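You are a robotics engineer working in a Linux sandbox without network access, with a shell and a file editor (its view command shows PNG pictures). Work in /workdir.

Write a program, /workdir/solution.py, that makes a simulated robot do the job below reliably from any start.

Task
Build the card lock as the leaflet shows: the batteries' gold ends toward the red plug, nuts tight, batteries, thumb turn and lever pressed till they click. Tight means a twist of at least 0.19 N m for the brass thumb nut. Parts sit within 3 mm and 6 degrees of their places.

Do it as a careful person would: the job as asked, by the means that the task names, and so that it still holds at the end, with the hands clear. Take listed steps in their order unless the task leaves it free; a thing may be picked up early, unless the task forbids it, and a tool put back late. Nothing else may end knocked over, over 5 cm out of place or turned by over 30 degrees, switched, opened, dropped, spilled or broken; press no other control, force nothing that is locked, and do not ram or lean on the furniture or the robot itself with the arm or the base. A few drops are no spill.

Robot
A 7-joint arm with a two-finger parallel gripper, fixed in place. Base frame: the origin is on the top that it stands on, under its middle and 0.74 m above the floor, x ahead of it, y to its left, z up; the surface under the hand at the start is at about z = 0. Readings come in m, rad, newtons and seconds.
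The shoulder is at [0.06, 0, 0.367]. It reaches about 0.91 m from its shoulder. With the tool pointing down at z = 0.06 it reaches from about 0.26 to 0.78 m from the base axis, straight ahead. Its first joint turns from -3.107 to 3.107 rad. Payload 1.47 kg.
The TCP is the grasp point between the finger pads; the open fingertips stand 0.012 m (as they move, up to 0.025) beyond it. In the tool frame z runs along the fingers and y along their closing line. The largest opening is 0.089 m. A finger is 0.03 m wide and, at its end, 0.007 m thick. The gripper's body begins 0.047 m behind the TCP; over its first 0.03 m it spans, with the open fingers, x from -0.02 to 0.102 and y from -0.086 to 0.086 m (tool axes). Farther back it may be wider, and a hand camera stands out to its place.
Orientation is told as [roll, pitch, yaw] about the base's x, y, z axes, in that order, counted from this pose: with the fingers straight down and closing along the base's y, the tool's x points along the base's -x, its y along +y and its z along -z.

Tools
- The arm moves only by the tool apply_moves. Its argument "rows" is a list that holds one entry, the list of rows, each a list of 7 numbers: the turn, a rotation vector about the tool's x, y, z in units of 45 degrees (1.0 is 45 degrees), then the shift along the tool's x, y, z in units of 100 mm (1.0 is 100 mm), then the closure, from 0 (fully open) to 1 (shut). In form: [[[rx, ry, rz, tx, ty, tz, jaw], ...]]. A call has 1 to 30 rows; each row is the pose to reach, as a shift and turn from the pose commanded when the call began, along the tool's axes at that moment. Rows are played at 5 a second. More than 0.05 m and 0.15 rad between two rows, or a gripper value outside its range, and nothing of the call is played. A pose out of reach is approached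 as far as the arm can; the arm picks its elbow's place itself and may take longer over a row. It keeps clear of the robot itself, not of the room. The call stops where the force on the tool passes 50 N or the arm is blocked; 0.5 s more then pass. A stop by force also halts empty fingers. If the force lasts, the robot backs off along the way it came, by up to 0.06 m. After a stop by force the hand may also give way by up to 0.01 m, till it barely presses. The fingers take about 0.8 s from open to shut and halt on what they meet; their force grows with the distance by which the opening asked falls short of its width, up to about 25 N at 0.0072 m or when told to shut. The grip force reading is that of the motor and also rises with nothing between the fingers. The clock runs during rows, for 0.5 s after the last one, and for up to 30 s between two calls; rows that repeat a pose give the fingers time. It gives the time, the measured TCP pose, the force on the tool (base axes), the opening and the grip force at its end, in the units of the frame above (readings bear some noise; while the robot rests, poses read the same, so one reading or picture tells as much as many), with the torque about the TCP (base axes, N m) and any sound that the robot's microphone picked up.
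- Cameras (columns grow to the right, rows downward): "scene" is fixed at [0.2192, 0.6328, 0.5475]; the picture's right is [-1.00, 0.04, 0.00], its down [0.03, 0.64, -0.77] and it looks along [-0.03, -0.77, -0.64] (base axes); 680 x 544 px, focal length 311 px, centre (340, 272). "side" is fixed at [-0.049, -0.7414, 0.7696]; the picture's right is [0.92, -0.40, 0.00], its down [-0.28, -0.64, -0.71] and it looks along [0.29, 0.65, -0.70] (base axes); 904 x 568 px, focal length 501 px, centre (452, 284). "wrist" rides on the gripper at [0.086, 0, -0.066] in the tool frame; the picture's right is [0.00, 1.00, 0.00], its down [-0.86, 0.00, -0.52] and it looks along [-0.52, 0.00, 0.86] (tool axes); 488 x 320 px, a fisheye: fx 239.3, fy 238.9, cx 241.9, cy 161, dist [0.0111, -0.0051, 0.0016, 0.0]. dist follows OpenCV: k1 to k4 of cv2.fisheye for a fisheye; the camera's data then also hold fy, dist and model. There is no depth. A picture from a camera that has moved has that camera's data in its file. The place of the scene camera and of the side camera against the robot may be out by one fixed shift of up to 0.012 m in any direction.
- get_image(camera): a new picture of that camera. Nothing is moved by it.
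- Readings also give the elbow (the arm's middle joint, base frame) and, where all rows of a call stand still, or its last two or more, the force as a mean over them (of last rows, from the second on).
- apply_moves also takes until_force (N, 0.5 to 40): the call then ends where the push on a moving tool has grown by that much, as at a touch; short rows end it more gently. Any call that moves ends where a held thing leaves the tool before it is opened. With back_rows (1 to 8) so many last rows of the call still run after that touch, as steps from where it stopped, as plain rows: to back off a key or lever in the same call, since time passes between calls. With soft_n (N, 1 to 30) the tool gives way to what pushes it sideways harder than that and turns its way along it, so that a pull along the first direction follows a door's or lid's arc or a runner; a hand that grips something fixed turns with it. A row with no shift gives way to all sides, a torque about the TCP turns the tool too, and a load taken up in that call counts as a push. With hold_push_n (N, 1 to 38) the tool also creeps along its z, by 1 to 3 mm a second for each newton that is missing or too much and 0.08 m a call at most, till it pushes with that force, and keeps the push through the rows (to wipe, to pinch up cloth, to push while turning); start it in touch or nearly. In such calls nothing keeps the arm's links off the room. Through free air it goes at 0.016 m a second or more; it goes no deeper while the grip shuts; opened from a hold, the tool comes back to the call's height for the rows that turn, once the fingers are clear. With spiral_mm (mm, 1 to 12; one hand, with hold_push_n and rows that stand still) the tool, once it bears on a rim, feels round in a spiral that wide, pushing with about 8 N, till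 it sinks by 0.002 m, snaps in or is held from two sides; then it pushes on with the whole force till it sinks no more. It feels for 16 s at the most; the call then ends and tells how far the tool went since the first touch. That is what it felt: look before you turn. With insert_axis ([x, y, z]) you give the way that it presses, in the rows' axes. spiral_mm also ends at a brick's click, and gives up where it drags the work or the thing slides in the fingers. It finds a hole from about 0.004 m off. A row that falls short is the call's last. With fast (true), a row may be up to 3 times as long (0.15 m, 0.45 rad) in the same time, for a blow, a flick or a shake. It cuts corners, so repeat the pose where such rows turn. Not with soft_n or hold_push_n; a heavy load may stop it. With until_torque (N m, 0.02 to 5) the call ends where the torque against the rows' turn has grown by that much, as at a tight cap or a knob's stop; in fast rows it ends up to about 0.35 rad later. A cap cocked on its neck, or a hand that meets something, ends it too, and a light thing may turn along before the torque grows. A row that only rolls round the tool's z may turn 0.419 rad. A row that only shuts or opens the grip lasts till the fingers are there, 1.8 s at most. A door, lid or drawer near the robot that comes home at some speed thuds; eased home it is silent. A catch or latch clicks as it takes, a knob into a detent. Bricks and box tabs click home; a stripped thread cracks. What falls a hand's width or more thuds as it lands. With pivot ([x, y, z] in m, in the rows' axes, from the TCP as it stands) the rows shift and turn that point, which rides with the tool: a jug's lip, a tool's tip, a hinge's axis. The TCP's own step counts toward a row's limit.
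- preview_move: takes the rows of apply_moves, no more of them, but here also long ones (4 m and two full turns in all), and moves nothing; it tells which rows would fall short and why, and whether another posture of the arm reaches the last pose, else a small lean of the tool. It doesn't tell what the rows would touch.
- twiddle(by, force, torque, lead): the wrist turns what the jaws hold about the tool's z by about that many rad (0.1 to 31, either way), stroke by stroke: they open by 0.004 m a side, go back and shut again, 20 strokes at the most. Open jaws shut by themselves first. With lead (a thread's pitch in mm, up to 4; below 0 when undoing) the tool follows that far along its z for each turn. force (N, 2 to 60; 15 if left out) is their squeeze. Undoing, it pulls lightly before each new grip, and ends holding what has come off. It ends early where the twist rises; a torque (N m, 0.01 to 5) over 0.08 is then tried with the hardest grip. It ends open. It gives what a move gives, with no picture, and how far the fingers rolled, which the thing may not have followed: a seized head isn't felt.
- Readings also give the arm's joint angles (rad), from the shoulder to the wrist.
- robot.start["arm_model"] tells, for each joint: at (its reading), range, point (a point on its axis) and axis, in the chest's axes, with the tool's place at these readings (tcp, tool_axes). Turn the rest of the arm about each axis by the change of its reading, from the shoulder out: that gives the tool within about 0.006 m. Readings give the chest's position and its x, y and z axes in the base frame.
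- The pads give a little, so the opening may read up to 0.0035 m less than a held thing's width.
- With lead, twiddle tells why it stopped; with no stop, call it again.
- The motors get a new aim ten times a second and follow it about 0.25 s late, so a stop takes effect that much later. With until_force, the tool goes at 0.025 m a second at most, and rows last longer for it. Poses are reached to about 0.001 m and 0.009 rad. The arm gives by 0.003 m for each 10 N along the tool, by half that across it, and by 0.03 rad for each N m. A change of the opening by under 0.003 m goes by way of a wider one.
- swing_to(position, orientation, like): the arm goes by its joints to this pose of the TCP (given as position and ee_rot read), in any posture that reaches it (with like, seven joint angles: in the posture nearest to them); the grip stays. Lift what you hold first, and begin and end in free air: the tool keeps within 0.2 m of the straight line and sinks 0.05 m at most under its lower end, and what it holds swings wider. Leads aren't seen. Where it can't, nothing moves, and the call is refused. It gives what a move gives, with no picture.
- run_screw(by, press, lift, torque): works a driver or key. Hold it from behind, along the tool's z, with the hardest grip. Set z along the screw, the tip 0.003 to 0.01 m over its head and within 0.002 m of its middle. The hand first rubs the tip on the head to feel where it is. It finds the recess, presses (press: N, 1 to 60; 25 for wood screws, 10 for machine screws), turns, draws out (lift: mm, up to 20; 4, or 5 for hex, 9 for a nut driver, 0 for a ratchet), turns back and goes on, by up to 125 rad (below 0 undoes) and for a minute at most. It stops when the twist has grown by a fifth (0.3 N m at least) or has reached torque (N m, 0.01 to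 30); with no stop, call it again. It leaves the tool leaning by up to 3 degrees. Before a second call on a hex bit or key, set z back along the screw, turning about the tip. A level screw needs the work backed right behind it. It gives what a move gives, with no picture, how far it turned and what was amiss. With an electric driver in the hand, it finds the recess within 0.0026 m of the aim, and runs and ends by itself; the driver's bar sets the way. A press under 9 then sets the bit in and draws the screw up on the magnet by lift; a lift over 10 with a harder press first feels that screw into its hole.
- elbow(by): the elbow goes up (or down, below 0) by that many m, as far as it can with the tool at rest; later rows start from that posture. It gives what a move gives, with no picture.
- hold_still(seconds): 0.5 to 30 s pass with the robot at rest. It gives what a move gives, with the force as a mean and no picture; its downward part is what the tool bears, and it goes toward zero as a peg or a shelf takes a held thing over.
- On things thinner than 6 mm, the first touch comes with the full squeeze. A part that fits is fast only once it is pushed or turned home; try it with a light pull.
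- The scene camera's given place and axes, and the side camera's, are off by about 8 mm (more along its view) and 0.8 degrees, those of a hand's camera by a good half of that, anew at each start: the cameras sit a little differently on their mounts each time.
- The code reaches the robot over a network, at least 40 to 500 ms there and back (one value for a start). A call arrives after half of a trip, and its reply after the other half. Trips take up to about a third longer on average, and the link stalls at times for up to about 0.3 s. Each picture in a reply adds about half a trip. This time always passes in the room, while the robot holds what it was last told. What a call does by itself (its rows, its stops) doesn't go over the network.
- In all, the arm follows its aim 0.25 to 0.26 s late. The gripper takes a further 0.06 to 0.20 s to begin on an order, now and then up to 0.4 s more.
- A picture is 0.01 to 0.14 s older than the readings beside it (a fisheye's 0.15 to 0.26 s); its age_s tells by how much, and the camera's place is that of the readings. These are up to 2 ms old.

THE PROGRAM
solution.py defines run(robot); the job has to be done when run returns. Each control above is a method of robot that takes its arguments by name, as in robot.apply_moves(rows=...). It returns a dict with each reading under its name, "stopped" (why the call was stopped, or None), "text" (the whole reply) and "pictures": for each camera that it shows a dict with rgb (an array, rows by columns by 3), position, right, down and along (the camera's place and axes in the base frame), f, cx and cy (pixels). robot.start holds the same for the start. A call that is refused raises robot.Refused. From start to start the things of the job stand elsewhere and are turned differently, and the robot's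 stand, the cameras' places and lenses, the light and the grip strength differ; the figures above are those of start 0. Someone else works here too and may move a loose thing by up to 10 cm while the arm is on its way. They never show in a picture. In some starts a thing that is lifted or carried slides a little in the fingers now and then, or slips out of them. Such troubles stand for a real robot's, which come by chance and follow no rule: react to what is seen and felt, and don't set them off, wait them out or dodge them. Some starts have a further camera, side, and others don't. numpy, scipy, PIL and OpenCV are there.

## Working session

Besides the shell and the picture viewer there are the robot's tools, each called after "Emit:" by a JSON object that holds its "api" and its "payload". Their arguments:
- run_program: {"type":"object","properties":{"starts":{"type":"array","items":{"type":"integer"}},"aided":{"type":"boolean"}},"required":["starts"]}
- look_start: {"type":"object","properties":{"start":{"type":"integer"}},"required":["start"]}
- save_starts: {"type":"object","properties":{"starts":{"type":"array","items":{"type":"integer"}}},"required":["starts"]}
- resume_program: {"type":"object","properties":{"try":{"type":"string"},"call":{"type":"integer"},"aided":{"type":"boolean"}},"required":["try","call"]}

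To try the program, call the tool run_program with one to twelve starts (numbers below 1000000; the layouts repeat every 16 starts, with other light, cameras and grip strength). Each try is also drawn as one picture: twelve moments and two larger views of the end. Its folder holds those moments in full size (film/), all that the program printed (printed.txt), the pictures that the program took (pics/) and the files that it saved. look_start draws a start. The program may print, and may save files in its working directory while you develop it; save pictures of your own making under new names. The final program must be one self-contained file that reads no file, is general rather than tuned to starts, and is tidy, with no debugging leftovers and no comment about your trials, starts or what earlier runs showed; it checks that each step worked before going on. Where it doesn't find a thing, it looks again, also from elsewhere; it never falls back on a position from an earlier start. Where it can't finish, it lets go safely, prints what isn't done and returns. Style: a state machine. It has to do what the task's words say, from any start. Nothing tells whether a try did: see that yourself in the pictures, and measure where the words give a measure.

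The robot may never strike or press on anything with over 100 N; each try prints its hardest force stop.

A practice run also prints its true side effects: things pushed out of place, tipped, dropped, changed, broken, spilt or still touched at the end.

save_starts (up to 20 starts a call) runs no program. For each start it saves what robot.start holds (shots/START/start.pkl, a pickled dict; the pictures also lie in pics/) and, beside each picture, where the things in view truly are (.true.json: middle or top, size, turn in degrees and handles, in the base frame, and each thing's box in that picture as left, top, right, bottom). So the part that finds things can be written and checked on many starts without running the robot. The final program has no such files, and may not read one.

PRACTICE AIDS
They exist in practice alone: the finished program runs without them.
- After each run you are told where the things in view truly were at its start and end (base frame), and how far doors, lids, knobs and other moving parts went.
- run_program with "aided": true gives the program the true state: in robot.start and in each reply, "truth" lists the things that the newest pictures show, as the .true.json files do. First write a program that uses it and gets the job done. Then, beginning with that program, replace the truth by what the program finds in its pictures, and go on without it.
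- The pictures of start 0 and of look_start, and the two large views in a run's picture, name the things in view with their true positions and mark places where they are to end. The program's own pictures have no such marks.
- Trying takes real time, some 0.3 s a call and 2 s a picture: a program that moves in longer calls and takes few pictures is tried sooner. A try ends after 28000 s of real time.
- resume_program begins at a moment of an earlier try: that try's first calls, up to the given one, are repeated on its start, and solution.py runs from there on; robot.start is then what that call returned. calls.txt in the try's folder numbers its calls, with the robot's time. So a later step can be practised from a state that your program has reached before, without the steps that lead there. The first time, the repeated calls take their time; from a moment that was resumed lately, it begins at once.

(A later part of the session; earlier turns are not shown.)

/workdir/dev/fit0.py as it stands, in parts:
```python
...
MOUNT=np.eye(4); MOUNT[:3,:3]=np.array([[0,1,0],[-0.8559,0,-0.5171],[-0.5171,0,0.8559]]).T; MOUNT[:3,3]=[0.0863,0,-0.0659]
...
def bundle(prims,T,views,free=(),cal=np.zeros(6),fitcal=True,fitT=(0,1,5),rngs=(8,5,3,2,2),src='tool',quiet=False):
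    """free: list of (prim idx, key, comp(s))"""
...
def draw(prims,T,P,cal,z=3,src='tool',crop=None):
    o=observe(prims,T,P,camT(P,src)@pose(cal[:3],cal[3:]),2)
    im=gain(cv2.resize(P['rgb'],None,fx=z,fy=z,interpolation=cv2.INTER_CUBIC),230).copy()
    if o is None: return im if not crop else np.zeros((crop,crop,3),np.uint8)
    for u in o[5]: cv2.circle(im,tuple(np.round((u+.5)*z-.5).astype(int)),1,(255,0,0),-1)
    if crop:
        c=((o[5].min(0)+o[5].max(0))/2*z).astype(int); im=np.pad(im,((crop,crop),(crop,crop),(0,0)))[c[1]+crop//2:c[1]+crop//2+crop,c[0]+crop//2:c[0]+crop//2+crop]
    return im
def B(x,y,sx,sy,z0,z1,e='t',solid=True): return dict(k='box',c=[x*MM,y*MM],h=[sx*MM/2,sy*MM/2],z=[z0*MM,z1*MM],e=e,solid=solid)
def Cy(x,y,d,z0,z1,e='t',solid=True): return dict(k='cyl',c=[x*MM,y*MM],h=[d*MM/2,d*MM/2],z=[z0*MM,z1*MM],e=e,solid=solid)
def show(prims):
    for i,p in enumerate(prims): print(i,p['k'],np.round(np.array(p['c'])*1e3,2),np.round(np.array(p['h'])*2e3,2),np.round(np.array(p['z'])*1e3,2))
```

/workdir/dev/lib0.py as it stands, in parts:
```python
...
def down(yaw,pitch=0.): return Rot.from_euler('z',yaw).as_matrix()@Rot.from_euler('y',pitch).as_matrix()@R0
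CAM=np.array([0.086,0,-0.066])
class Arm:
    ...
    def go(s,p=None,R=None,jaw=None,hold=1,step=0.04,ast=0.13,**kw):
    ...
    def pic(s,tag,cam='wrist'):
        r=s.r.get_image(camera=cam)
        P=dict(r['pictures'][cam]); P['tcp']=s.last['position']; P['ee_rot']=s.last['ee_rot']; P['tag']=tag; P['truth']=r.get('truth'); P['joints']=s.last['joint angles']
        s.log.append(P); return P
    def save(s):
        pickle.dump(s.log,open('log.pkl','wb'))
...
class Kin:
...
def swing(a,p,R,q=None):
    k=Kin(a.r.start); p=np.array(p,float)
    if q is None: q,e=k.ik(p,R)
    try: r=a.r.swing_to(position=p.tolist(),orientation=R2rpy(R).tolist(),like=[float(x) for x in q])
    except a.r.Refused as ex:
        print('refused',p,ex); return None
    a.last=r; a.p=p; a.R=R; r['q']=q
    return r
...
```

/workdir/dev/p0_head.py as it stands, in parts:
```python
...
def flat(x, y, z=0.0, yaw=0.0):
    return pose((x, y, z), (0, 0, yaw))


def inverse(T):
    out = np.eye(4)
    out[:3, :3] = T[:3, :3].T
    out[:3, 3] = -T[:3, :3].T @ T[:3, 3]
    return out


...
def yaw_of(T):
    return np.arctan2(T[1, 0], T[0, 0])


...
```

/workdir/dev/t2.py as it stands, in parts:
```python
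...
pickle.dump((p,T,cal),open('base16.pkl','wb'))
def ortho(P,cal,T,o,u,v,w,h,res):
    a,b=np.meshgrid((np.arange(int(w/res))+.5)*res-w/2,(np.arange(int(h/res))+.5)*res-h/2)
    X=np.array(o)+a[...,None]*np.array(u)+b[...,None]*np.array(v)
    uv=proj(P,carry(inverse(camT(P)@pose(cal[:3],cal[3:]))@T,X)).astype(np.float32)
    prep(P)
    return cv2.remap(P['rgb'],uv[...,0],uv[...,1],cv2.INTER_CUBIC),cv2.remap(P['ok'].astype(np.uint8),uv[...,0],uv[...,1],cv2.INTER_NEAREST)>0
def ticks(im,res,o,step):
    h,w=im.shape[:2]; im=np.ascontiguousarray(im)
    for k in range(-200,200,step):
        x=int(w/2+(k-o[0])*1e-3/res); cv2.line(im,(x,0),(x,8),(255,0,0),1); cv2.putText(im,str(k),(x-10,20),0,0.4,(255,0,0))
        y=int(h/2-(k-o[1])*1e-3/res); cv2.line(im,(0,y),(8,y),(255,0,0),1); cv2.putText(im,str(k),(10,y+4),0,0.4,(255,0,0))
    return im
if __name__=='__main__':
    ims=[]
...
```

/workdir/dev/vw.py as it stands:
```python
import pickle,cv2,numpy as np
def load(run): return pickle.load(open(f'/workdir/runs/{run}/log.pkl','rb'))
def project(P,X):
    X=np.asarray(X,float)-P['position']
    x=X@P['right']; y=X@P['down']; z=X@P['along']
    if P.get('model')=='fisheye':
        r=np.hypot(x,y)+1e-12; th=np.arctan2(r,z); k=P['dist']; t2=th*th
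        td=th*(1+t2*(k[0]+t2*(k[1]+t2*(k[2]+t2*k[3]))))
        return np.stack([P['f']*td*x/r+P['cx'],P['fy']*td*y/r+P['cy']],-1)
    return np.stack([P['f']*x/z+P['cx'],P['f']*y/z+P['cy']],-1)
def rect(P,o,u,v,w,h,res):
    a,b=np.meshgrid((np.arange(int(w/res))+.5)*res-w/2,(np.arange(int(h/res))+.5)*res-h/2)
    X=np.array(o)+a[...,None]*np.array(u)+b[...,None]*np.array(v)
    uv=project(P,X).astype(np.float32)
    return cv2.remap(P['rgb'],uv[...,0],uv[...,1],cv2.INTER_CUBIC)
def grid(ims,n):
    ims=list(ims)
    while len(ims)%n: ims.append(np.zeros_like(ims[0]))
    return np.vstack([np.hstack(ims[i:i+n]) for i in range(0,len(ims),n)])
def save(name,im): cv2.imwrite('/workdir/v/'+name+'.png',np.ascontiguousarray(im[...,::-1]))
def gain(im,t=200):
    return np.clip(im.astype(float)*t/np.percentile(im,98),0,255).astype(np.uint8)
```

View /workdir/v/a.png

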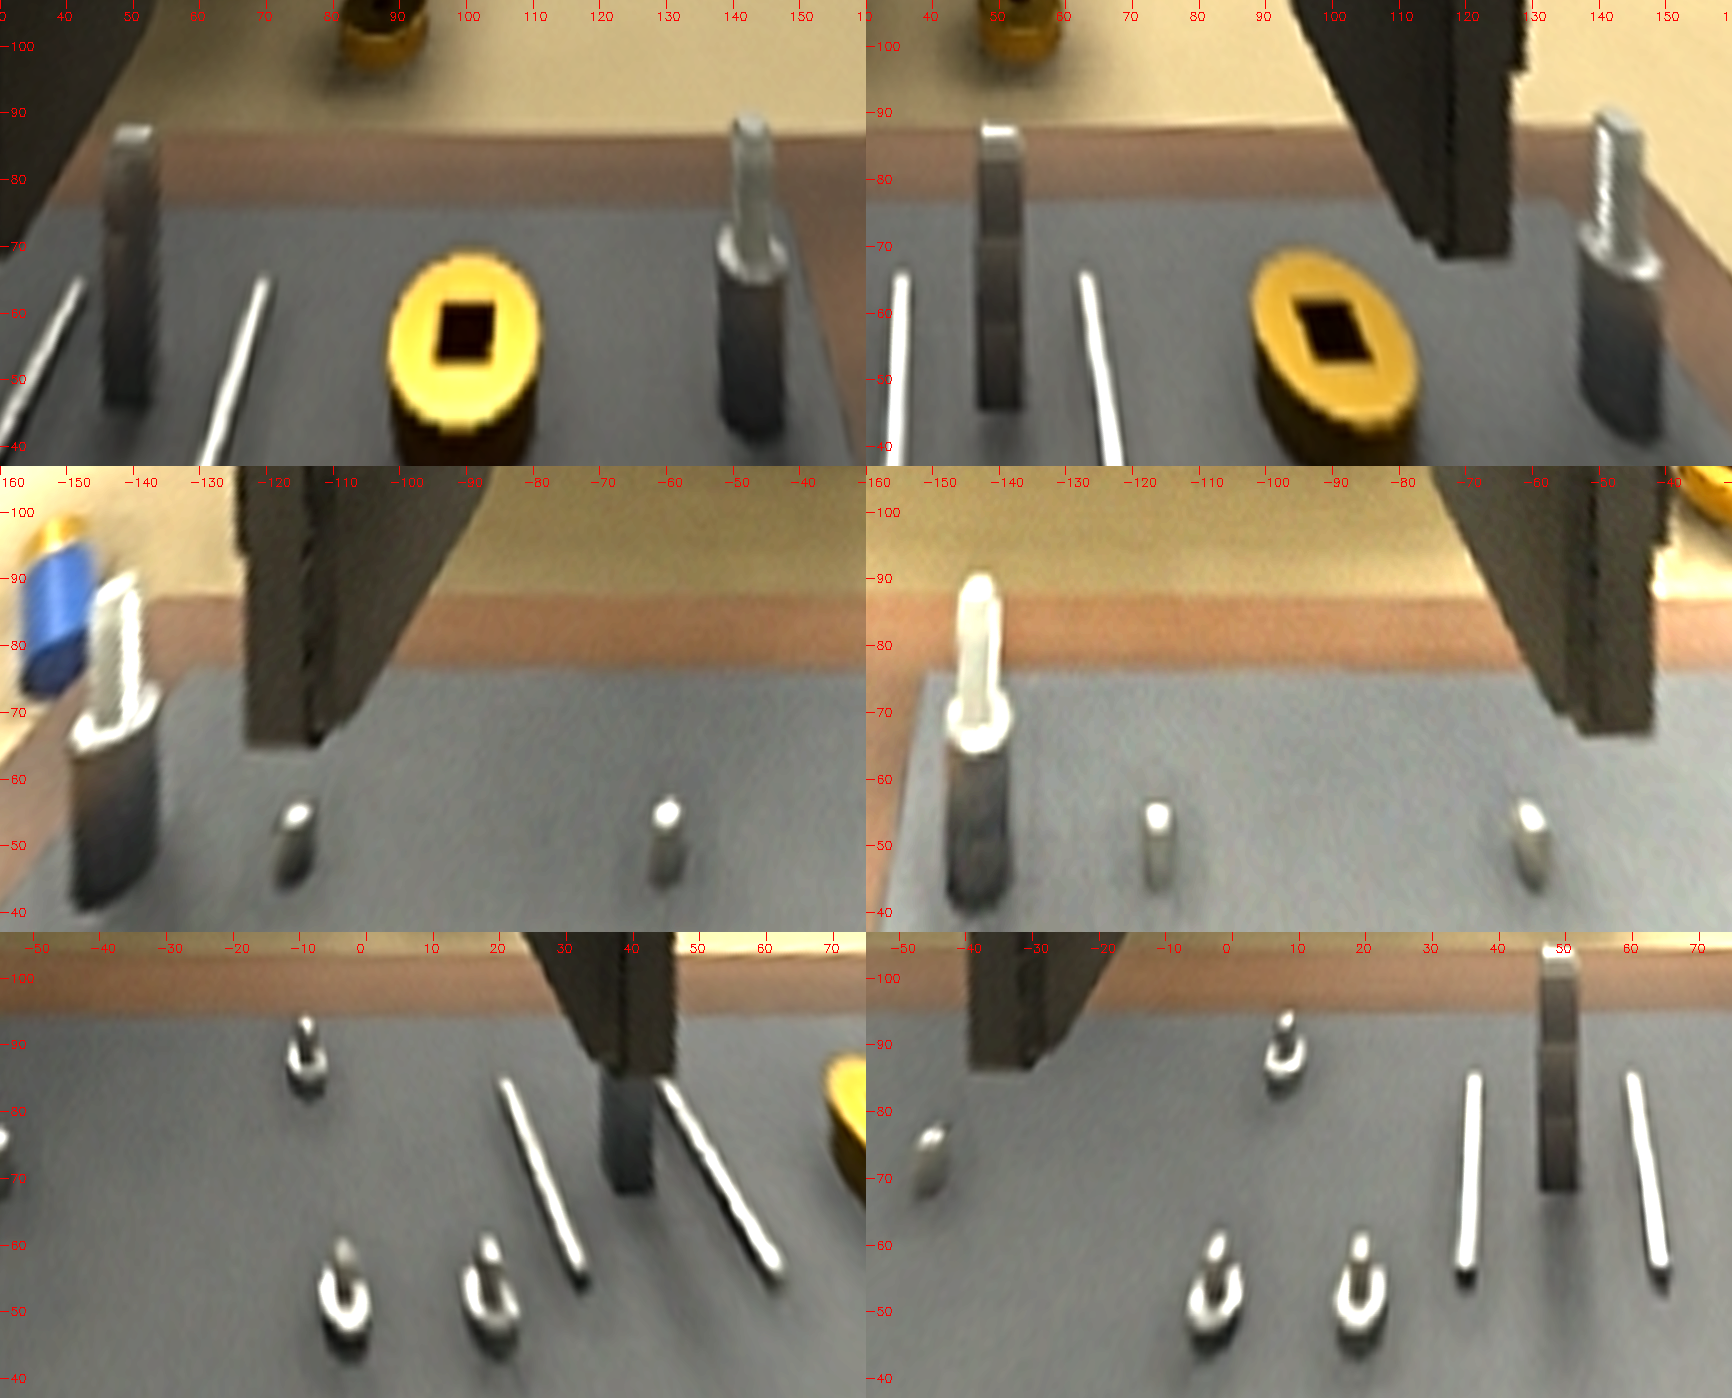

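```bash
cd /workdir/dev; cat > t3.py <<'EOF'
from fit0 import *
L=load('006_start16')[1:25]
p,T,cal=pickle.load(open('base16.pkl','rb'))
p+=[Cy(143,0,10,46,69,'ts'),Cy(143,0,6,69,88,'s'),Cy(-143,0,10,46,69,'ts'),Cy(-143,0,6,69,88,'s'),B(50,0,7,3.5,46,87,'ts'),
    Cy(-116,0,4,46,55,'ts'),Cy(-60,0,4,46,55,'ts'),Cy(-3,17,7,46,51,'t'),Cy(19,17,7,46,51,'t'),Cy(-3,-17,7,46,51,'t'),B(35,0,2.5,28,46,51,'t'),B(65,0,2.5,28,46,51,'t')]
free=[([4,5],'c',0),([6,7],'c',0),([4,5],'c',1),([6,7],'c',1),([4,6],'h',[0,1]),([5,7],'h',[0,1]),([4,6],'z',1),(8,'c',0),(8,'h',0),(8,'h',1),(8,'z',1),([9,10],'z',1),([9,10],'h',[0,1]),([11,12,13],'z',1),([11,12,13],'h',[0,1]),([14,15],'z',1),([14,15],'h',0),([14,15],'h',1)]+[(i,'c',k) for i in range(9,16) for k in (0,1)]
p,T,cal,rr=bundle(p,T,L,free,cal=cal,rngs=(2,2,1.5,1.5),fitcal=False); show(p)
EOF
python3 t3.py; cat > e5.py <<'EOF'
def run(robot):
    a=Arm(robot); k=Kin(robot.start); pi=np.pi
    T={}
    def upd(tr):
        for t in tr:
            if t['name'] not in('blue battery','brass thumb nut'): T[t['name']]=t
    upd(robot.start['truth'])
    def view(tag,c,yaw,pitch,d,off,zmin=0.05):
        R=down(yaw,pitch)
        look=R@np.array([-np.sin(off),0,np.cos(off)])
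        p=np.array(c)-look*d-R@CAM
        if p[2]<zmin: p[2]=zmin
        swing(a,[p[0],p[1],max(p[2]+0.04,0.13)],R)
        r=a.go(p,R,hold=2)
        upd(a.pic(tag)['truth'])
        a.go([p[0],p[1],max(p[2]+0.04,0.13)],hold=0)
    swing(a,[0.35,-0.3,0.25],down(pi-0.7))
    T['battery']=dict(centre=[0.479,0.322,0.007]); T['nut']=dict(centre=[0.328,0.155,0.007])
    for n in ['lever handle','thumb turn','motor unit','brass cam','square spindle','lock cover','nut','battery','reader board','battery holder']:
        if n=='lock cover': swing(a,[0.35,-0.2,0.25],down(pi-0.7))
        c=T[n]['centre']; az=np.arctan2(c[1],c[0]-0.06)
        big=n in('lever handle','battery holder'); zm=0.075 if n in('lever handle','square spindle','brass cam') else 0.05
        if n=='lock cover':
            for dy in (-0.09,0.0,0.09):
                for yaw in (pi/2,-pi/2): view(n,np.array(c)+[-0.01,dy,0.013],yaw,0,0.15,0.3,0.11)
            view(n,np.array(c)+[-0.01,0,0.013],pi,0,0.25,0.2,0.11)
            continue
        for yaw in (pi/2,pi,-pi/2):
            view(n,T[n]['centre'],az+yaw,0,0.17 if big else 0.125,0.25,zm if n!='nut' else 0.1)
            view(n,T[n]['centre'],az+yaw,-0.15,0.19 if big else 0.155,0.65,zm if n!='nut' else 0.1)
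    a.save()
EOF
cat lib0.py e5.py > ../solution.py
```

```text
cal [ 2.82 -0.3  -2.26  7.87 -8.11  2.99] T [276.06 -50.14   0.  ] [ -0.    -0.   -90.03] mad 0.241
0 box [0. 0.] [360. 100.] [ 0. 44.]
1 box [0. 0.] [312.57  60.55] [44.   45.89]
2 cyl [99.87  0.  ] [22.12 22.12] [46.   57.08]
3 box [99.87  0.  ] [8.17 8.17] [57.   57.08]
4 cyl [142.93   0.  ] [9.55 9.55] [46.  69.5]
5 cyl [142.93   0.  ] [5.72 5.72] [69. 88.]
6 cyl [-1.4287e+02 -1.1000e-01] [9.55 9.55] [46.  69.5]
7 cyl [-1.4287e+02 -1.1000e-01] [5.72 5.72] [69. 88.]
8 box [49.89  0.  ] [6.62 4.08] [46.   84.81]
9 cyl [-116.     -0.45] [2.53 2.53] [46.  54.7]
10 cyl [-59.93  -0.4 ] [2.53 2.53] [46.  54.7]
11 cyl [-3.05 16.84] [6.98 6.98] [46.   50.83]
12 cyl [18.94 16.81] [6.98 6.98] [46.   50.83]
13 cyl [ -3.03 -17.16] [6.98 6.98] [46.   50.83]
14 box [34.63 -0.15] [ 2.45 26.89] [46.   50.66]
15 box [65.22 -0.16] [ 2.45 26.89] [46.   50.66]
```

Emit:
{"api": "run_program", "payload": {"starts": [16], "aided": true}}

```text
start 16: the program ran to its end; ended at 310 s after 246 calls; force stops 0; side effects: none; picture: runs/007_start16/film.png
truly, at the start (base frame, m): square spindle middle [0.236, -0.31, 0.027], turned -90.0 degrees; brass cam middle [0.211, -0.373, 0.006], turned 2.0 degrees; motor unit middle [0.146, -0.501, 0.009], turned -99.0 degrees; reader board middle [0.28, 0.424, 0.007], turned 78.0 degrees; battery holder middle [0.198, 0.288, 0.009], turned 173.0 degrees; lock cover middle [0.419, -0.046, 0.014], turned -93.0 degrees; blue battery middle [0.479, 0.322, 0.007], turned 132.0 degrees; blue battery middle [0.44, 0.17, 0.007], turned -67.0 degrees; blue battery middle [0.084, 0.323, 0.007], turned -54.0 degrees; blue battery middle [0.187, 0.188, 0.007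], turned 134.0 degrees; brass thumb nut middle [0.328, 0.155, 0.007], turned 45.0 degrees; brass thumb nut middle [0.152, -0.114, 0.007], turned -12.0 degrees; thumb turn middle [0.224, -0.471, 0.014], turned -150.0 degrees; lever handle middle [0.4, -0.387, 0.02], turned -128.0 degrees; leaflet middle [0.598, -0.005, 0.133], turned -90.0 degrees
truly, at the end (base frame, m): square spindle middle [0.236, -0.31, 0.027], turned -90.0 degrees; brass cam middle [0.211, -0.373, 0.006], turned 2.0 degrees; motor unit middle [0.146, -0.501, 0.009], turned -99.0 degrees; reader board middle [0.28, 0.424, 0.007], turned 78.0 degrees; battery holder middle [0.198, 0.288, 0.009], turned 173.0 degrees; lock cover middle [0.419, -0.046, 0.014], turned -93.0 degrees; blue battery middle [0.479, 0.322, 0.007], turned 132.0 degrees; blue battery middle [0.44, 0.17, 0.007], turned -67.0 degrees; blue battery middle [0.084, 0.323, 0.007], turned -54.0 degrees; blue battery middle [0.187, 0.188, 0.007], turned 134.0 degrees; brass thumb nut middle [0.328, 0.155, 0.007], turned 45.0 degrees; brass thumb nut middle [0.152, -0.114, 0.007], turned -12.0 degrees; thumb turn middle [0.224, -0.471, 0.014], turned -150.0 degrees; lever handle middle [0.476, -0.373, 0.02], turned -125.0 degrees
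```

```bash
cd /workdir/dev
cat > t4.py <<'EOF'
from fit0 import *
p,T0,cal=pickle.load(open('base16.pkl','rb'))
src=open('t2.py').read(); exec(src[src.index('def ortho'):src.index('if __name')])
L=load('007_start16')
def tr(P,n,near=None):
    c=[t for t in P['truth'] if t['name']==n]
    if near is not None: c.sort(key=lambda t:np.hypot(t['centre'][0]-near[0],t['centre'][1]-near[1]))
    t=c[0]; return flat(t['centre'][0],t['centre'][1],0,np.radians(t['yaw']))
V={}
for P in L: V.setdefault(P['tag'],[]).append(P)
def top(n,i,z,w,h,res,st=10,name=None,near=None):
    P=V[n][i]; return ticks(gain(ortho(P,cal,tr(P,name or n,near),[0,0,z*1e-3],[1,0,0],[0,-1,0],w,h,res)[0],235),res,(0,0),st)
if __name__=='__main__':
    print([(P['tag'],tr(P,'lever handle')[:2,3]) for P in V['lever handle']])
    a=np.hstack([top('battery holder',i,3,0.13,0.07,0.00014) for i in (0,2)])
    b=np.hstack([top('battery holder',i,12,0.13,0.07,0.00014) for i in (1,3)])
    c=np.hstack([top('reader board',0,1.6,0.06,0.06,0.00013),top('reader board',2,14,0.06,0.06,0.00013),top('motor unit',0,18,0.06,0.06,0.00013),top('thumb turn',2,28,0.06,0.06,0.00013)])
    c=np.pad(c,((0,0),(0,a.shape[1]-c.shape[1]),(0,0)))
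    save('a',np.vstack([a,b,c]))
EOF
python3 t4.py
```

```text
[('lever handle', array([ 0.4  , -0.387])), ('lever handle', array([ 0.476, -0.373])), ('lever handle', array([ 0.476, -0.373])), ('lever handle', array([ 0.476, -0.373])), ('lever handle', array([ 0.476, -0.373])), ('lever handle', array([ 0.476, -0.373]))]
```

View /workdir/v/a.png

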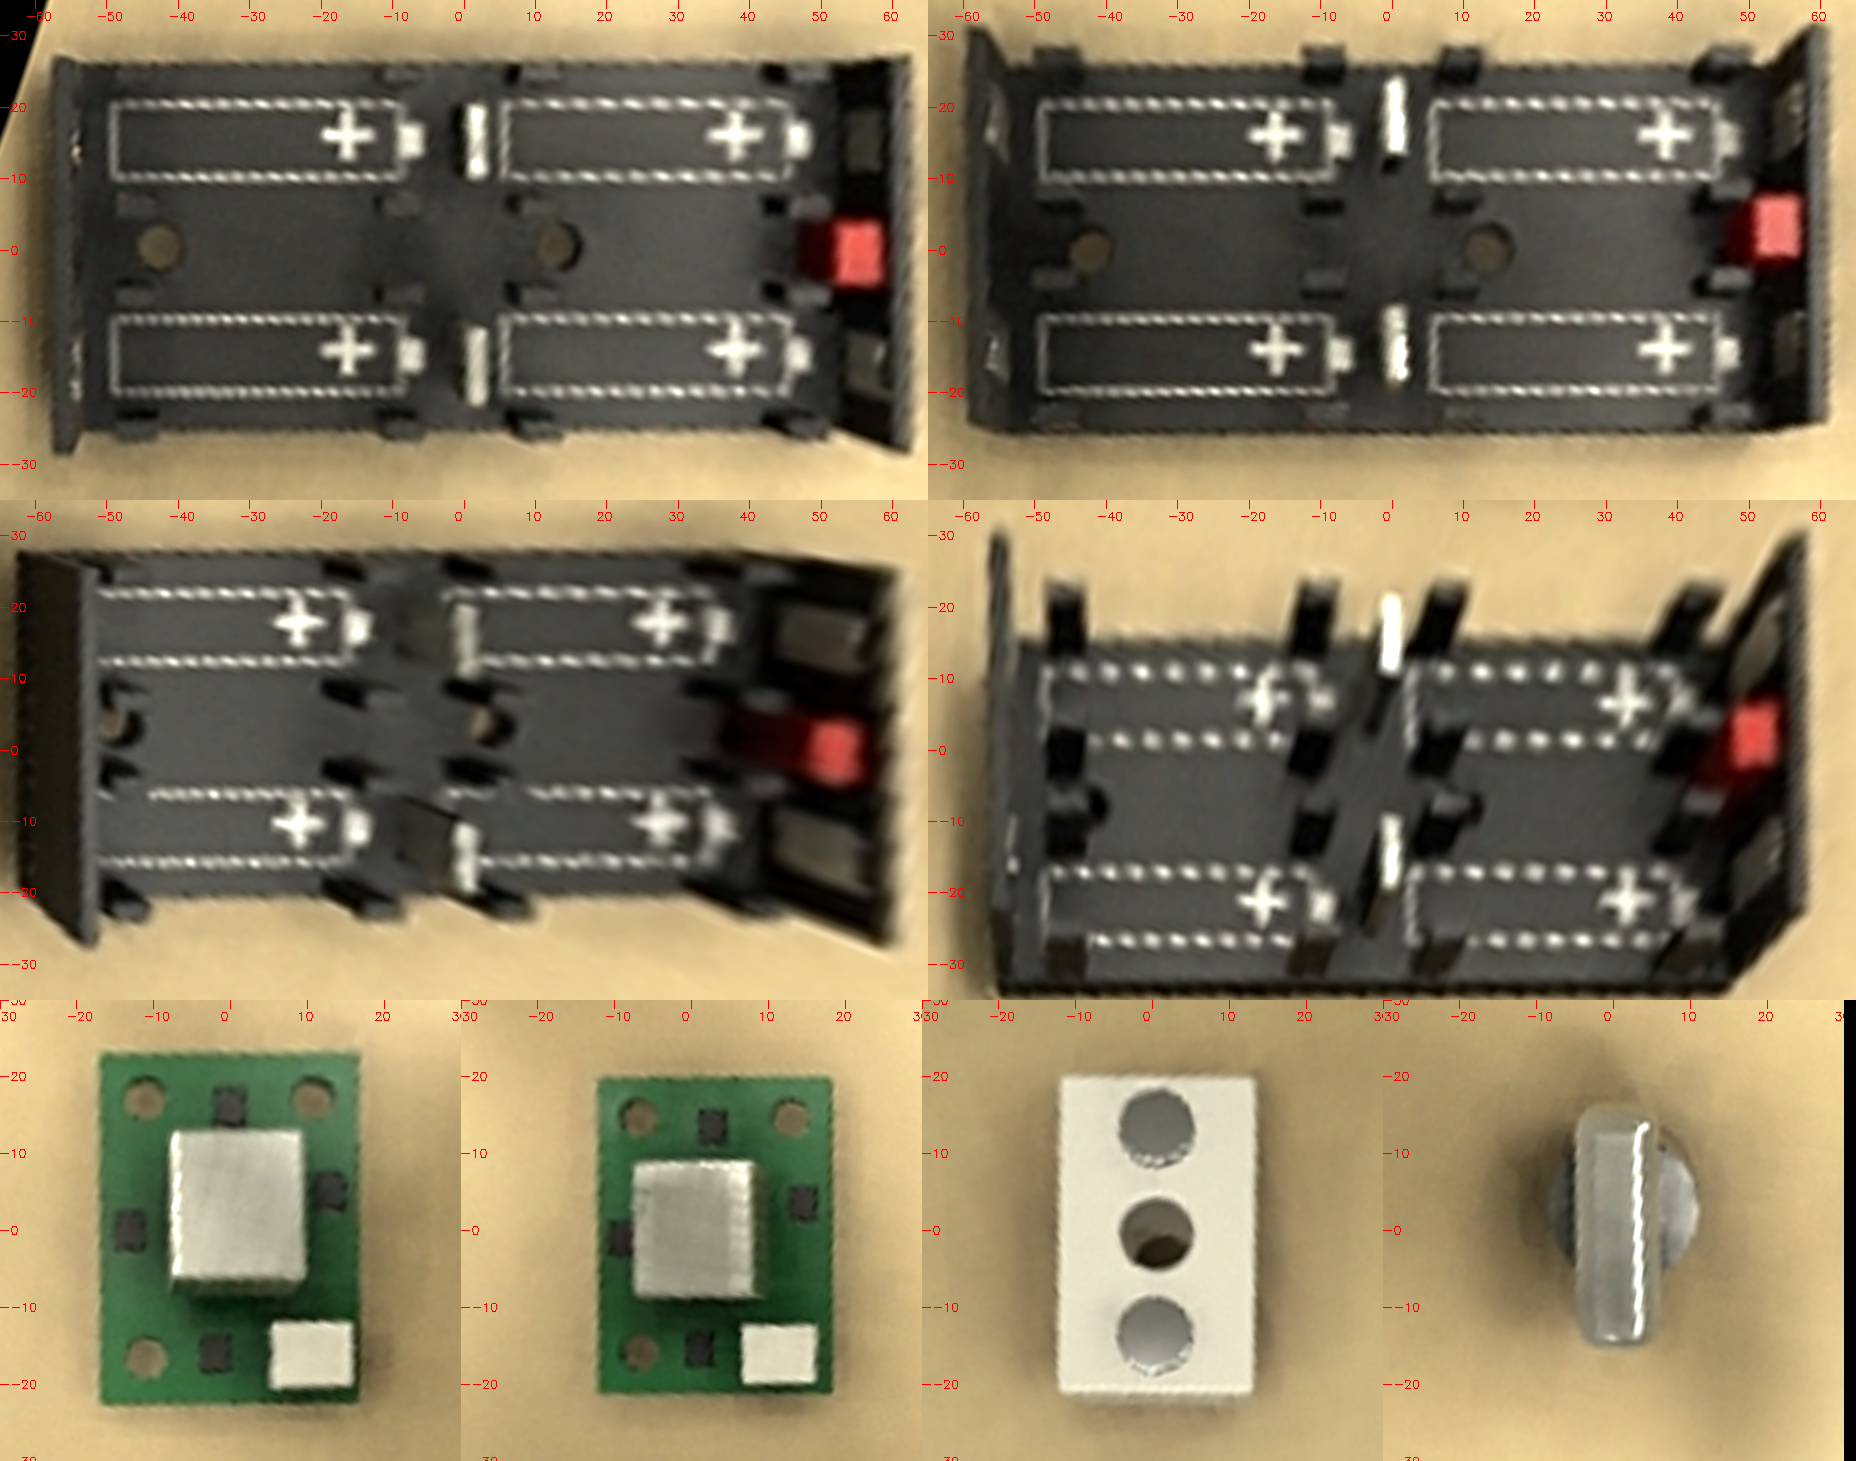

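```bash
cd /workdir/dev; cat > t5.py <<'EOF'
from t4 import *
def side(n,i,ax,zc,w,h,res,st=10,name=None,near=None,off=0):
    P=V[n][i]; u=[1,0,0] if ax==0 else [0,1,0]
    o=np.array([0,off*1e-3,zc*1e-3] if ax==0 else [off*1e-3,0,zc*1e-3])
    return ticks(gain(ortho(P,cal,tr(P,name or n,near),o,u,[0,0,-1],w,h,res)[0],235),res,(0,zc),st)
def pad(a,w): return np.pad(a,((0,0),(0,w-a.shape[1]),(0,0)))
r=0.00018
a=np.hstack([np.rot90(top('lever handle',2,40,0.06,0.15,r),-1),side('lever handle',1,1,20,0.15,0.06,r)])
b=np.hstack([side('thumb turn',1,1,14,0.05,0.06,r),side('thumb turn',3,0,14,0.05,0.06,r),side('square spindle',3,0,30,0.05,0.06,r) ,top('square spindle',2,20,0.05,0.06,r),top('brass cam',2,11,0.05,0.06,r),top('nut',2,14,0.05,0.06,r,name='brass thumb nut',near=(.328,.155))])
c=top('lock cover',6,27,0.33,0.07,0.0002)
d=np.hstack([top('battery',2,7,0.06,0.04,r,name='blue battery',near=(.479,.322)),side('reader board',3,0,7,0.05,0.04,r),side('reader board',1,1,7,0.06,0.04,r),side('motor unit',3,1,9,0.06,0.04,r),side('nut',3,0,7,0.05,0.04,r,name='brass thumb nut',near=(.328,.155))])
W=max(x.shape[1] for x in (a,b,c,d))
save('a',np.vstack([pad(x,W) for x in (a,b,c,d)]))
EOF
python3 t5.py
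```

```text
(no output)
```

View /workdir/v/a.png

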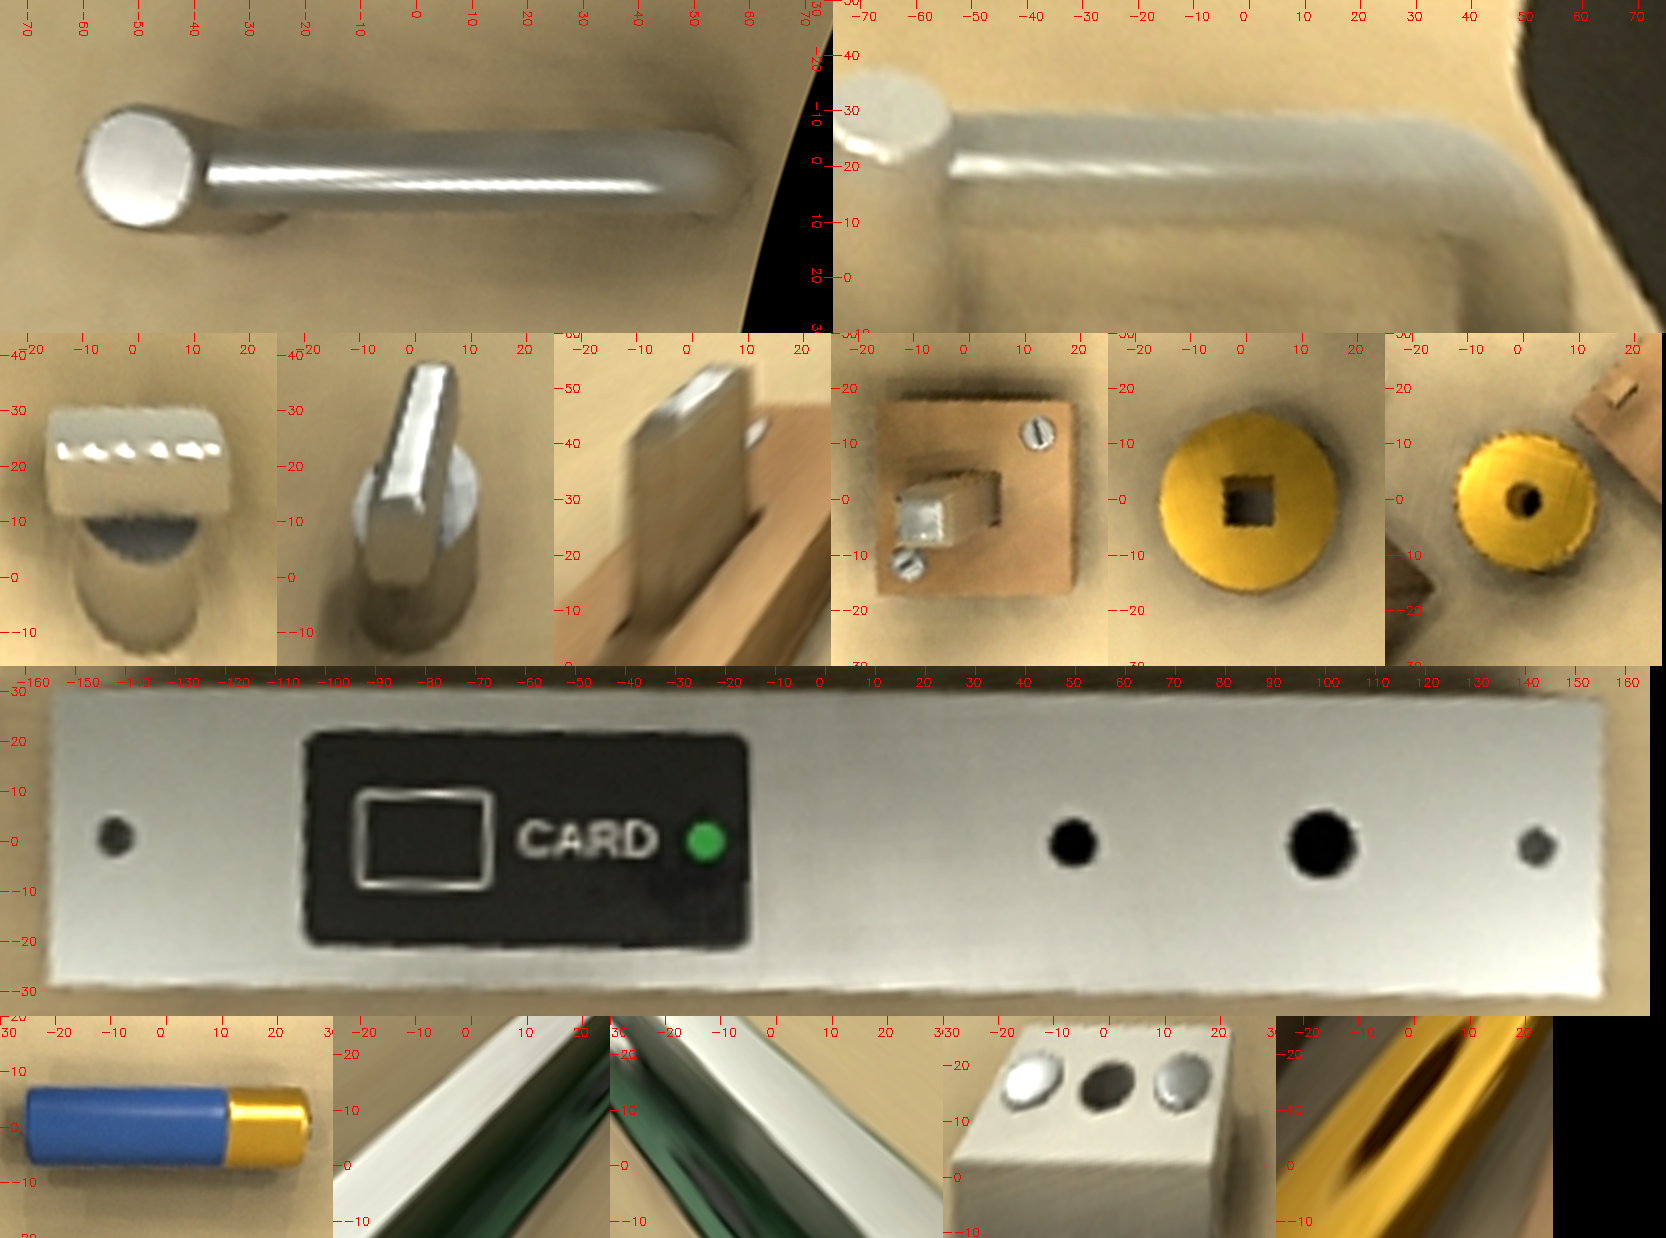

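```bash
cd /workdir/dev; cat > t6.py <<'EOF'
from t4 import *
def go(n,prims,free,name=None,near=None,sl=slice(None),rngs=(3,2,2,1.5,1.5)):
    vs=V[n][sl]; T=tr(vs[0],name or n,near)
    print('==',n,(T[:2,3]*1e3).round(1),np.degrees(yaw_of(T)).round(1))
    p,T,c,rr=bundle(prims,T,vs,[],cal=cal,rngs=(4,3),fitcal=False,quiet=True)
    p,T,c,rr=bundle(p,T,vs,free,cal=cal,rngs=rngs,fitcal=False); show(p)
    print(' single:',[tuple(np.round(np.r_[(inverse(T)@t)[:2,3]*1e3,np.degrees(yaw_of(inverse(T)@t))],1).tolist()) for t in [bundle(p,T,[v],[],cal=cal,rngs=(2,2),fitcal=False,quiet=True)[1] for v in vs]])
    return [draw(p,T,v,cal,3,crop=300) for v in vs[:6]]
D=[0,1]; F=False
ims=go('brass cam',[Cy(0,0,32,0,11),B(0,0,9,9,11,11,'t',F)],[(0,'h',D),(1,'h',D),([0,1],'z',1)])
go('nut',[Cy(0,0,25,0,14),Cy(0,0,6,14,14,'t',F)],[(0,'h',D),(1,'h',D),([0,1],'z',1)],'brass thumb nut',(.328,.155))
go('motor unit',[B(0,0,26,42,0,18),Cy(0,0,9.5,18,18,'t',F),Cy(0,13.5,10,18,18,'t',F),Cy(0,-13.5,10,18,18,'t',F)],[(0,'h',0),(0,'h',1),(1,'h',D),([2,3],'h',D),([0,1],'z',1),([2,3],'z',1),(2,'c',1),(3,'c',1)])
go('reader board',[B(0,0,34,46,0,1.6),B(0,0,16,18,1.6,14),B(11,-17,10,8,1.6,8),Cy(-11,17,5,1.6,1.6,'t',F),Cy(11,17,5,1.6,1.6,'t',F),Cy(-11,-17,5,1.6,1.6,'t',F)],[(0,'h',0),(0,'h',1),([0,3,4,5],'z',1),([3,4,5],'h',D)]+[(i,k,j) for i in (1,2) for k,j in [('c',0),('c',1),('h',0),('h',1),('z',1)]])
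ims+=go('thumb turn',[Cy(0,0,22,0,14,'ts'),B(0,0,8,30,14,28)],[(0,'h',D),(0,'z',1),(1,'h',0),(1,'h',1),(1,'z',1)])
ims+=go('square spindle',[B(0,0,35,35,0,20),B(0,0,7,7,4,50,'ts'),Cy(12,12,6,20,20,'t',F),Cy(-12,-12,6,20,20,'t',F)],[(0,'h',D),(0,'z',1),(1,'h',D),(1,'z',1),(1,'c',0),(1,'c',1),([2,3],'z',1),([2,3],'h',D),(2,'c',D),(3,'c',D)])
ims+=go('lever handle',[Cy(0,-50.5,22,0,40,'t'),Cy(0,-50.5,24,0,38,'s'),B(0,5,14,85,31,31,'t',F)],[(0,'h',D),(0,'z',1),(1,'h',D),(2,'h',0),(2,'z',1)],sl=slice(1,None))
go('lock cover',[B(0,0,312,60,0,27),B(-60,0,89,43,27,27,'t',F),Cy(-143,0,7.4,27,27,'t',F),Cy(143,0,7.4,27,27,'t',F),Cy(50,0,9.5,27,27,'t',F),Cy(100,0,13,27,27,'t',F),Cy(-24,0,7.4,27,27,'t',F)],[(0,'h',0),(0,'h',1),([0,1,2,3,4,5,6],'z',1),(1,'c',0),(1,'h',0),(1,'h',1),([2,3],'h',D),(4,'h',D),(5,'h',D),(6,'h',D),(6,'c',0)])
go('battery holder',[B(0,0,112,52,0,3),B(55,0,2,52,3,17),B(-55,0,2,52,3,17),B(50.5,0,6,8,3,13),Cy(-43,0,6,3,3,'t',F),Cy(13,0,6,3,3,'t',F),B(0,15,2.5,10,3,13),B(0,-15,2.5,10,3,13)],[(0,'h',1),([0,4,5],'z',1),([1,2],'z',1),(1,'c',0),(2,'c',0),(3,'c',0),(3,'h',0),(3,'h',1),(3,'z',1),([4,5],'h',D),(4,'c',0),(5,'c',0),([6,7],'z',1),([6,7],'c',0),([6,7],'h',0),([6,7],'h',1)])
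ims.append(ims[-1]*0)
save('a',grid(ims,6))
EOF
python3 t6.py | sed 's/cal .* T/T/'
```

```text
== brass cam [ 211. -373.] 2.0
T [ 211.24 -373.23    0.  ] [0.   0.   2.25] mad 0.159
0 cyl [0. 0.] [31.77 31.77] [ 0.   10.11]
1 box [0. 0.] [8.85 8.85] [11.   10.11]
 single: [(0.1, 0.1, -0.1), (-0.1, 0.1, 0.1), (0.0, 0.1, 0.2), (-0.0, -0.1, -0.5), (-0.1, -0.1, 0.1), (0.1, -0.1, -0.3)]
== nut [328. 155.] 45.0
T [328.18 155.15   0.  ] [ 0.    0.   45.72] mad 0.377
0 cyl [0. 0.] [24.46 24.46] [ 0.  12.9]
1 cyl [0. 0.] [5.87 5.87] [14.  12.9]
 single: [(0.3, 0.0, 0.0), (-0.1, -0.1, -0.0), (0.1, -0.2, 0.0), (-0.3, 0.0, -0.0), (-0.1, -0.2, 0.0), (-0.1, 0.7, 0.0)]
== motor unit [ 146. -501.] -99.0
T [ 145.75 -501.45    0.  ] [ -0.    -0.   -99.46] mad 0.189
0 box [0. 0.] [25.81 41.51] [ 0.   16.88]
1 cyl [0. 0.] [9.16 9.16] [18.   16.88]
2 cyl [ 0.   13.44] [10.35 10.35] [18.   17.61]
3 cyl [  0.   -13.47] [10.35 10.35] [18.   17.61]
 single: [(-0.0, -0.0, 0.0), (0.1, -0.1, -0.3), (-0.2, 0.2, 0.1), (0.1, 0.0, 0.1), (0.0, -0.1, 0.0), (0.2, 0.1, -0.1)]
== reader board [280. 424.] 78.0
T [279.56 424.03   0.  ] [ 0.   0.  78.1] mad 0.232
0 box [0. 0.] [34.04 46.06] [0.   0.52]
1 box [-0.08 -0.05] [15.78 17.56] [ 1.6  12.97]
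2 box [  9.93 -17.02] [10.23  8.22] [1.6  6.05]
3 cyl [-11.  17.] [4.52 4.52] [1.6  0.52]
4 cyl [11. 17.] [4.52 4.52] [1.6  0.52]
5 cyl [-11. -17.] [4.52 4.52] [1.6  0.52]
 single: [(-0.0, 0.0, 0.1), (0.1, -0.8, -0.1), (0.0, 0.0, 0.0), (0.1, 0.0, -0.0), (-0.0, -0.3, -0.1), (-0.2, 0.3, -0.2)]
== thumb turn [ 224. -471.] -150.0
T [ 223.51 -470.62    0.  ] [  -0.     -0.   -149.49] mad 0.262
0 cyl [0. 0.] [21.64 21.64] [ 0.   14.72]
1 box [0. 0.] [ 6.13 29.53] [14.   27.83]
 single: [(-0.1, -0.0, -0.3), (-0.2, -0.1, -0.9), (0.3, -0.1, -0.2), (0.1, 0.7, -0.2), (0.0, -0.0, 0.0), (-0.0, -0.0, 0.0)]
== square spindle [ 236. -310.] -90.0
T [ 235.87 -310.07    0.  ] [  0.     0.   -89.91] mad 0.215
0 box [0. 0.] [35.57 35.57] [ 0.  17.2]
1 box [0.05 0.12] [7.93 7.93] [ 4.   47.32]
2 cyl [11.96 11.96] [5.39 5.39] [20.   18.18]
3 cyl [-11.95 -11.95] [5.39 5.39] [20.   18.18]
 single: [(-0.1, 0.2, 0.2), (0.2, -0.2, 0.2), (0.0, 0.0, -0.1), (-0.2, -0.1, 0.0), (0.0, -0.2, -0.3), (-0.0, 0.2, -0.1)]
== lever handle [ 476. -373.] -125.0
T [ 475.89 -372.9     0.  ] [  -0.     -0.   -124.88] mad 0.105
0 cyl [  0.  -50.5] [20.28 20.28] [ 0.   39.04]
1 cyl [  0.  -50.5] [23.83 23.83] [ 0. 38.]
2 box [0. 5.] [15.88 85.  ] [31.   30.43]
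 single: [(0.5, -0.0, 0.3), (0.1, 0.1, 0.0), (-0.0, 0.0, -0.2), (-0.2, -0.1, 0.2), (0.2, 0.1, -0.2)]
== lock cover [419. -46.] -93.0
T [418.71 -45.97   0.  ] [ -0.    -0.   -93.47] mad 0.187
0 box [0. 0.] [311.73  60.14] [ 0.   25.98]
1 box [-60.14   0.  ] [89.45 43.64] [27.   25.98]
2 cyl [-143.    0.] [6.88 6.88] [27.   25.98]
3 cyl [143.   0.] [6.88 6.88] [27.   25.98]
4 cyl [50.  0.] [8.63 8.63] [27.   25.98]
5 cyl [100.   0.] [12.47 12.47] [27.   25.98]
6 cyl [-24.05   0.  ] [7.28 7.28] [27.   25.98]
 single: [(0.0, 0.1, -0.1), (-0.2, -0.0, -0.1), (-0.2, -0.0, 0.0), (0.4, 0.2, -0.0), (-0.1, 0.1, 0.1), (-0.0, -0.0, 0.0), (0.2, 0.0, 0.1)]
== battery holder [198. 288.] 173.0
T [197.43 287.7    0.  ] [  0.     0.   173.09] mad 0.262
0 box [0. 0.] [112.    51.99] [0.   2.33]
1 box [53.67  0.  ] [ 2. 52.] [ 3.   15.54]
2 box [-55.27   0.  ] [ 2. 52.] [ 3.   15.54]
3 box [48.73  0.  ] [5.79 8.5 ] [ 3.   13.85]
4 cyl [-43.12   0.  ] [5.94 5.94] [3.   2.33]
5 cyl [13.3  0. ] [5.94 5.94] [3.   2.33]
6 box [-0.95 15.  ] [ 2.77 10.  ] [ 3.   12.64]
7 box [ -0.95 -15.  ] [ 2.77 10.  ] [ 3.   12.64]
 single: [(-0.2, 0.0, -0.0), (0.0, 0.0, -0.0), (0.0, -0.2, 0.1), (0.1, 0.2, -0.2), (0.1, 0.1, -0.0), (-0.0, -0.1, -0.1)]
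```

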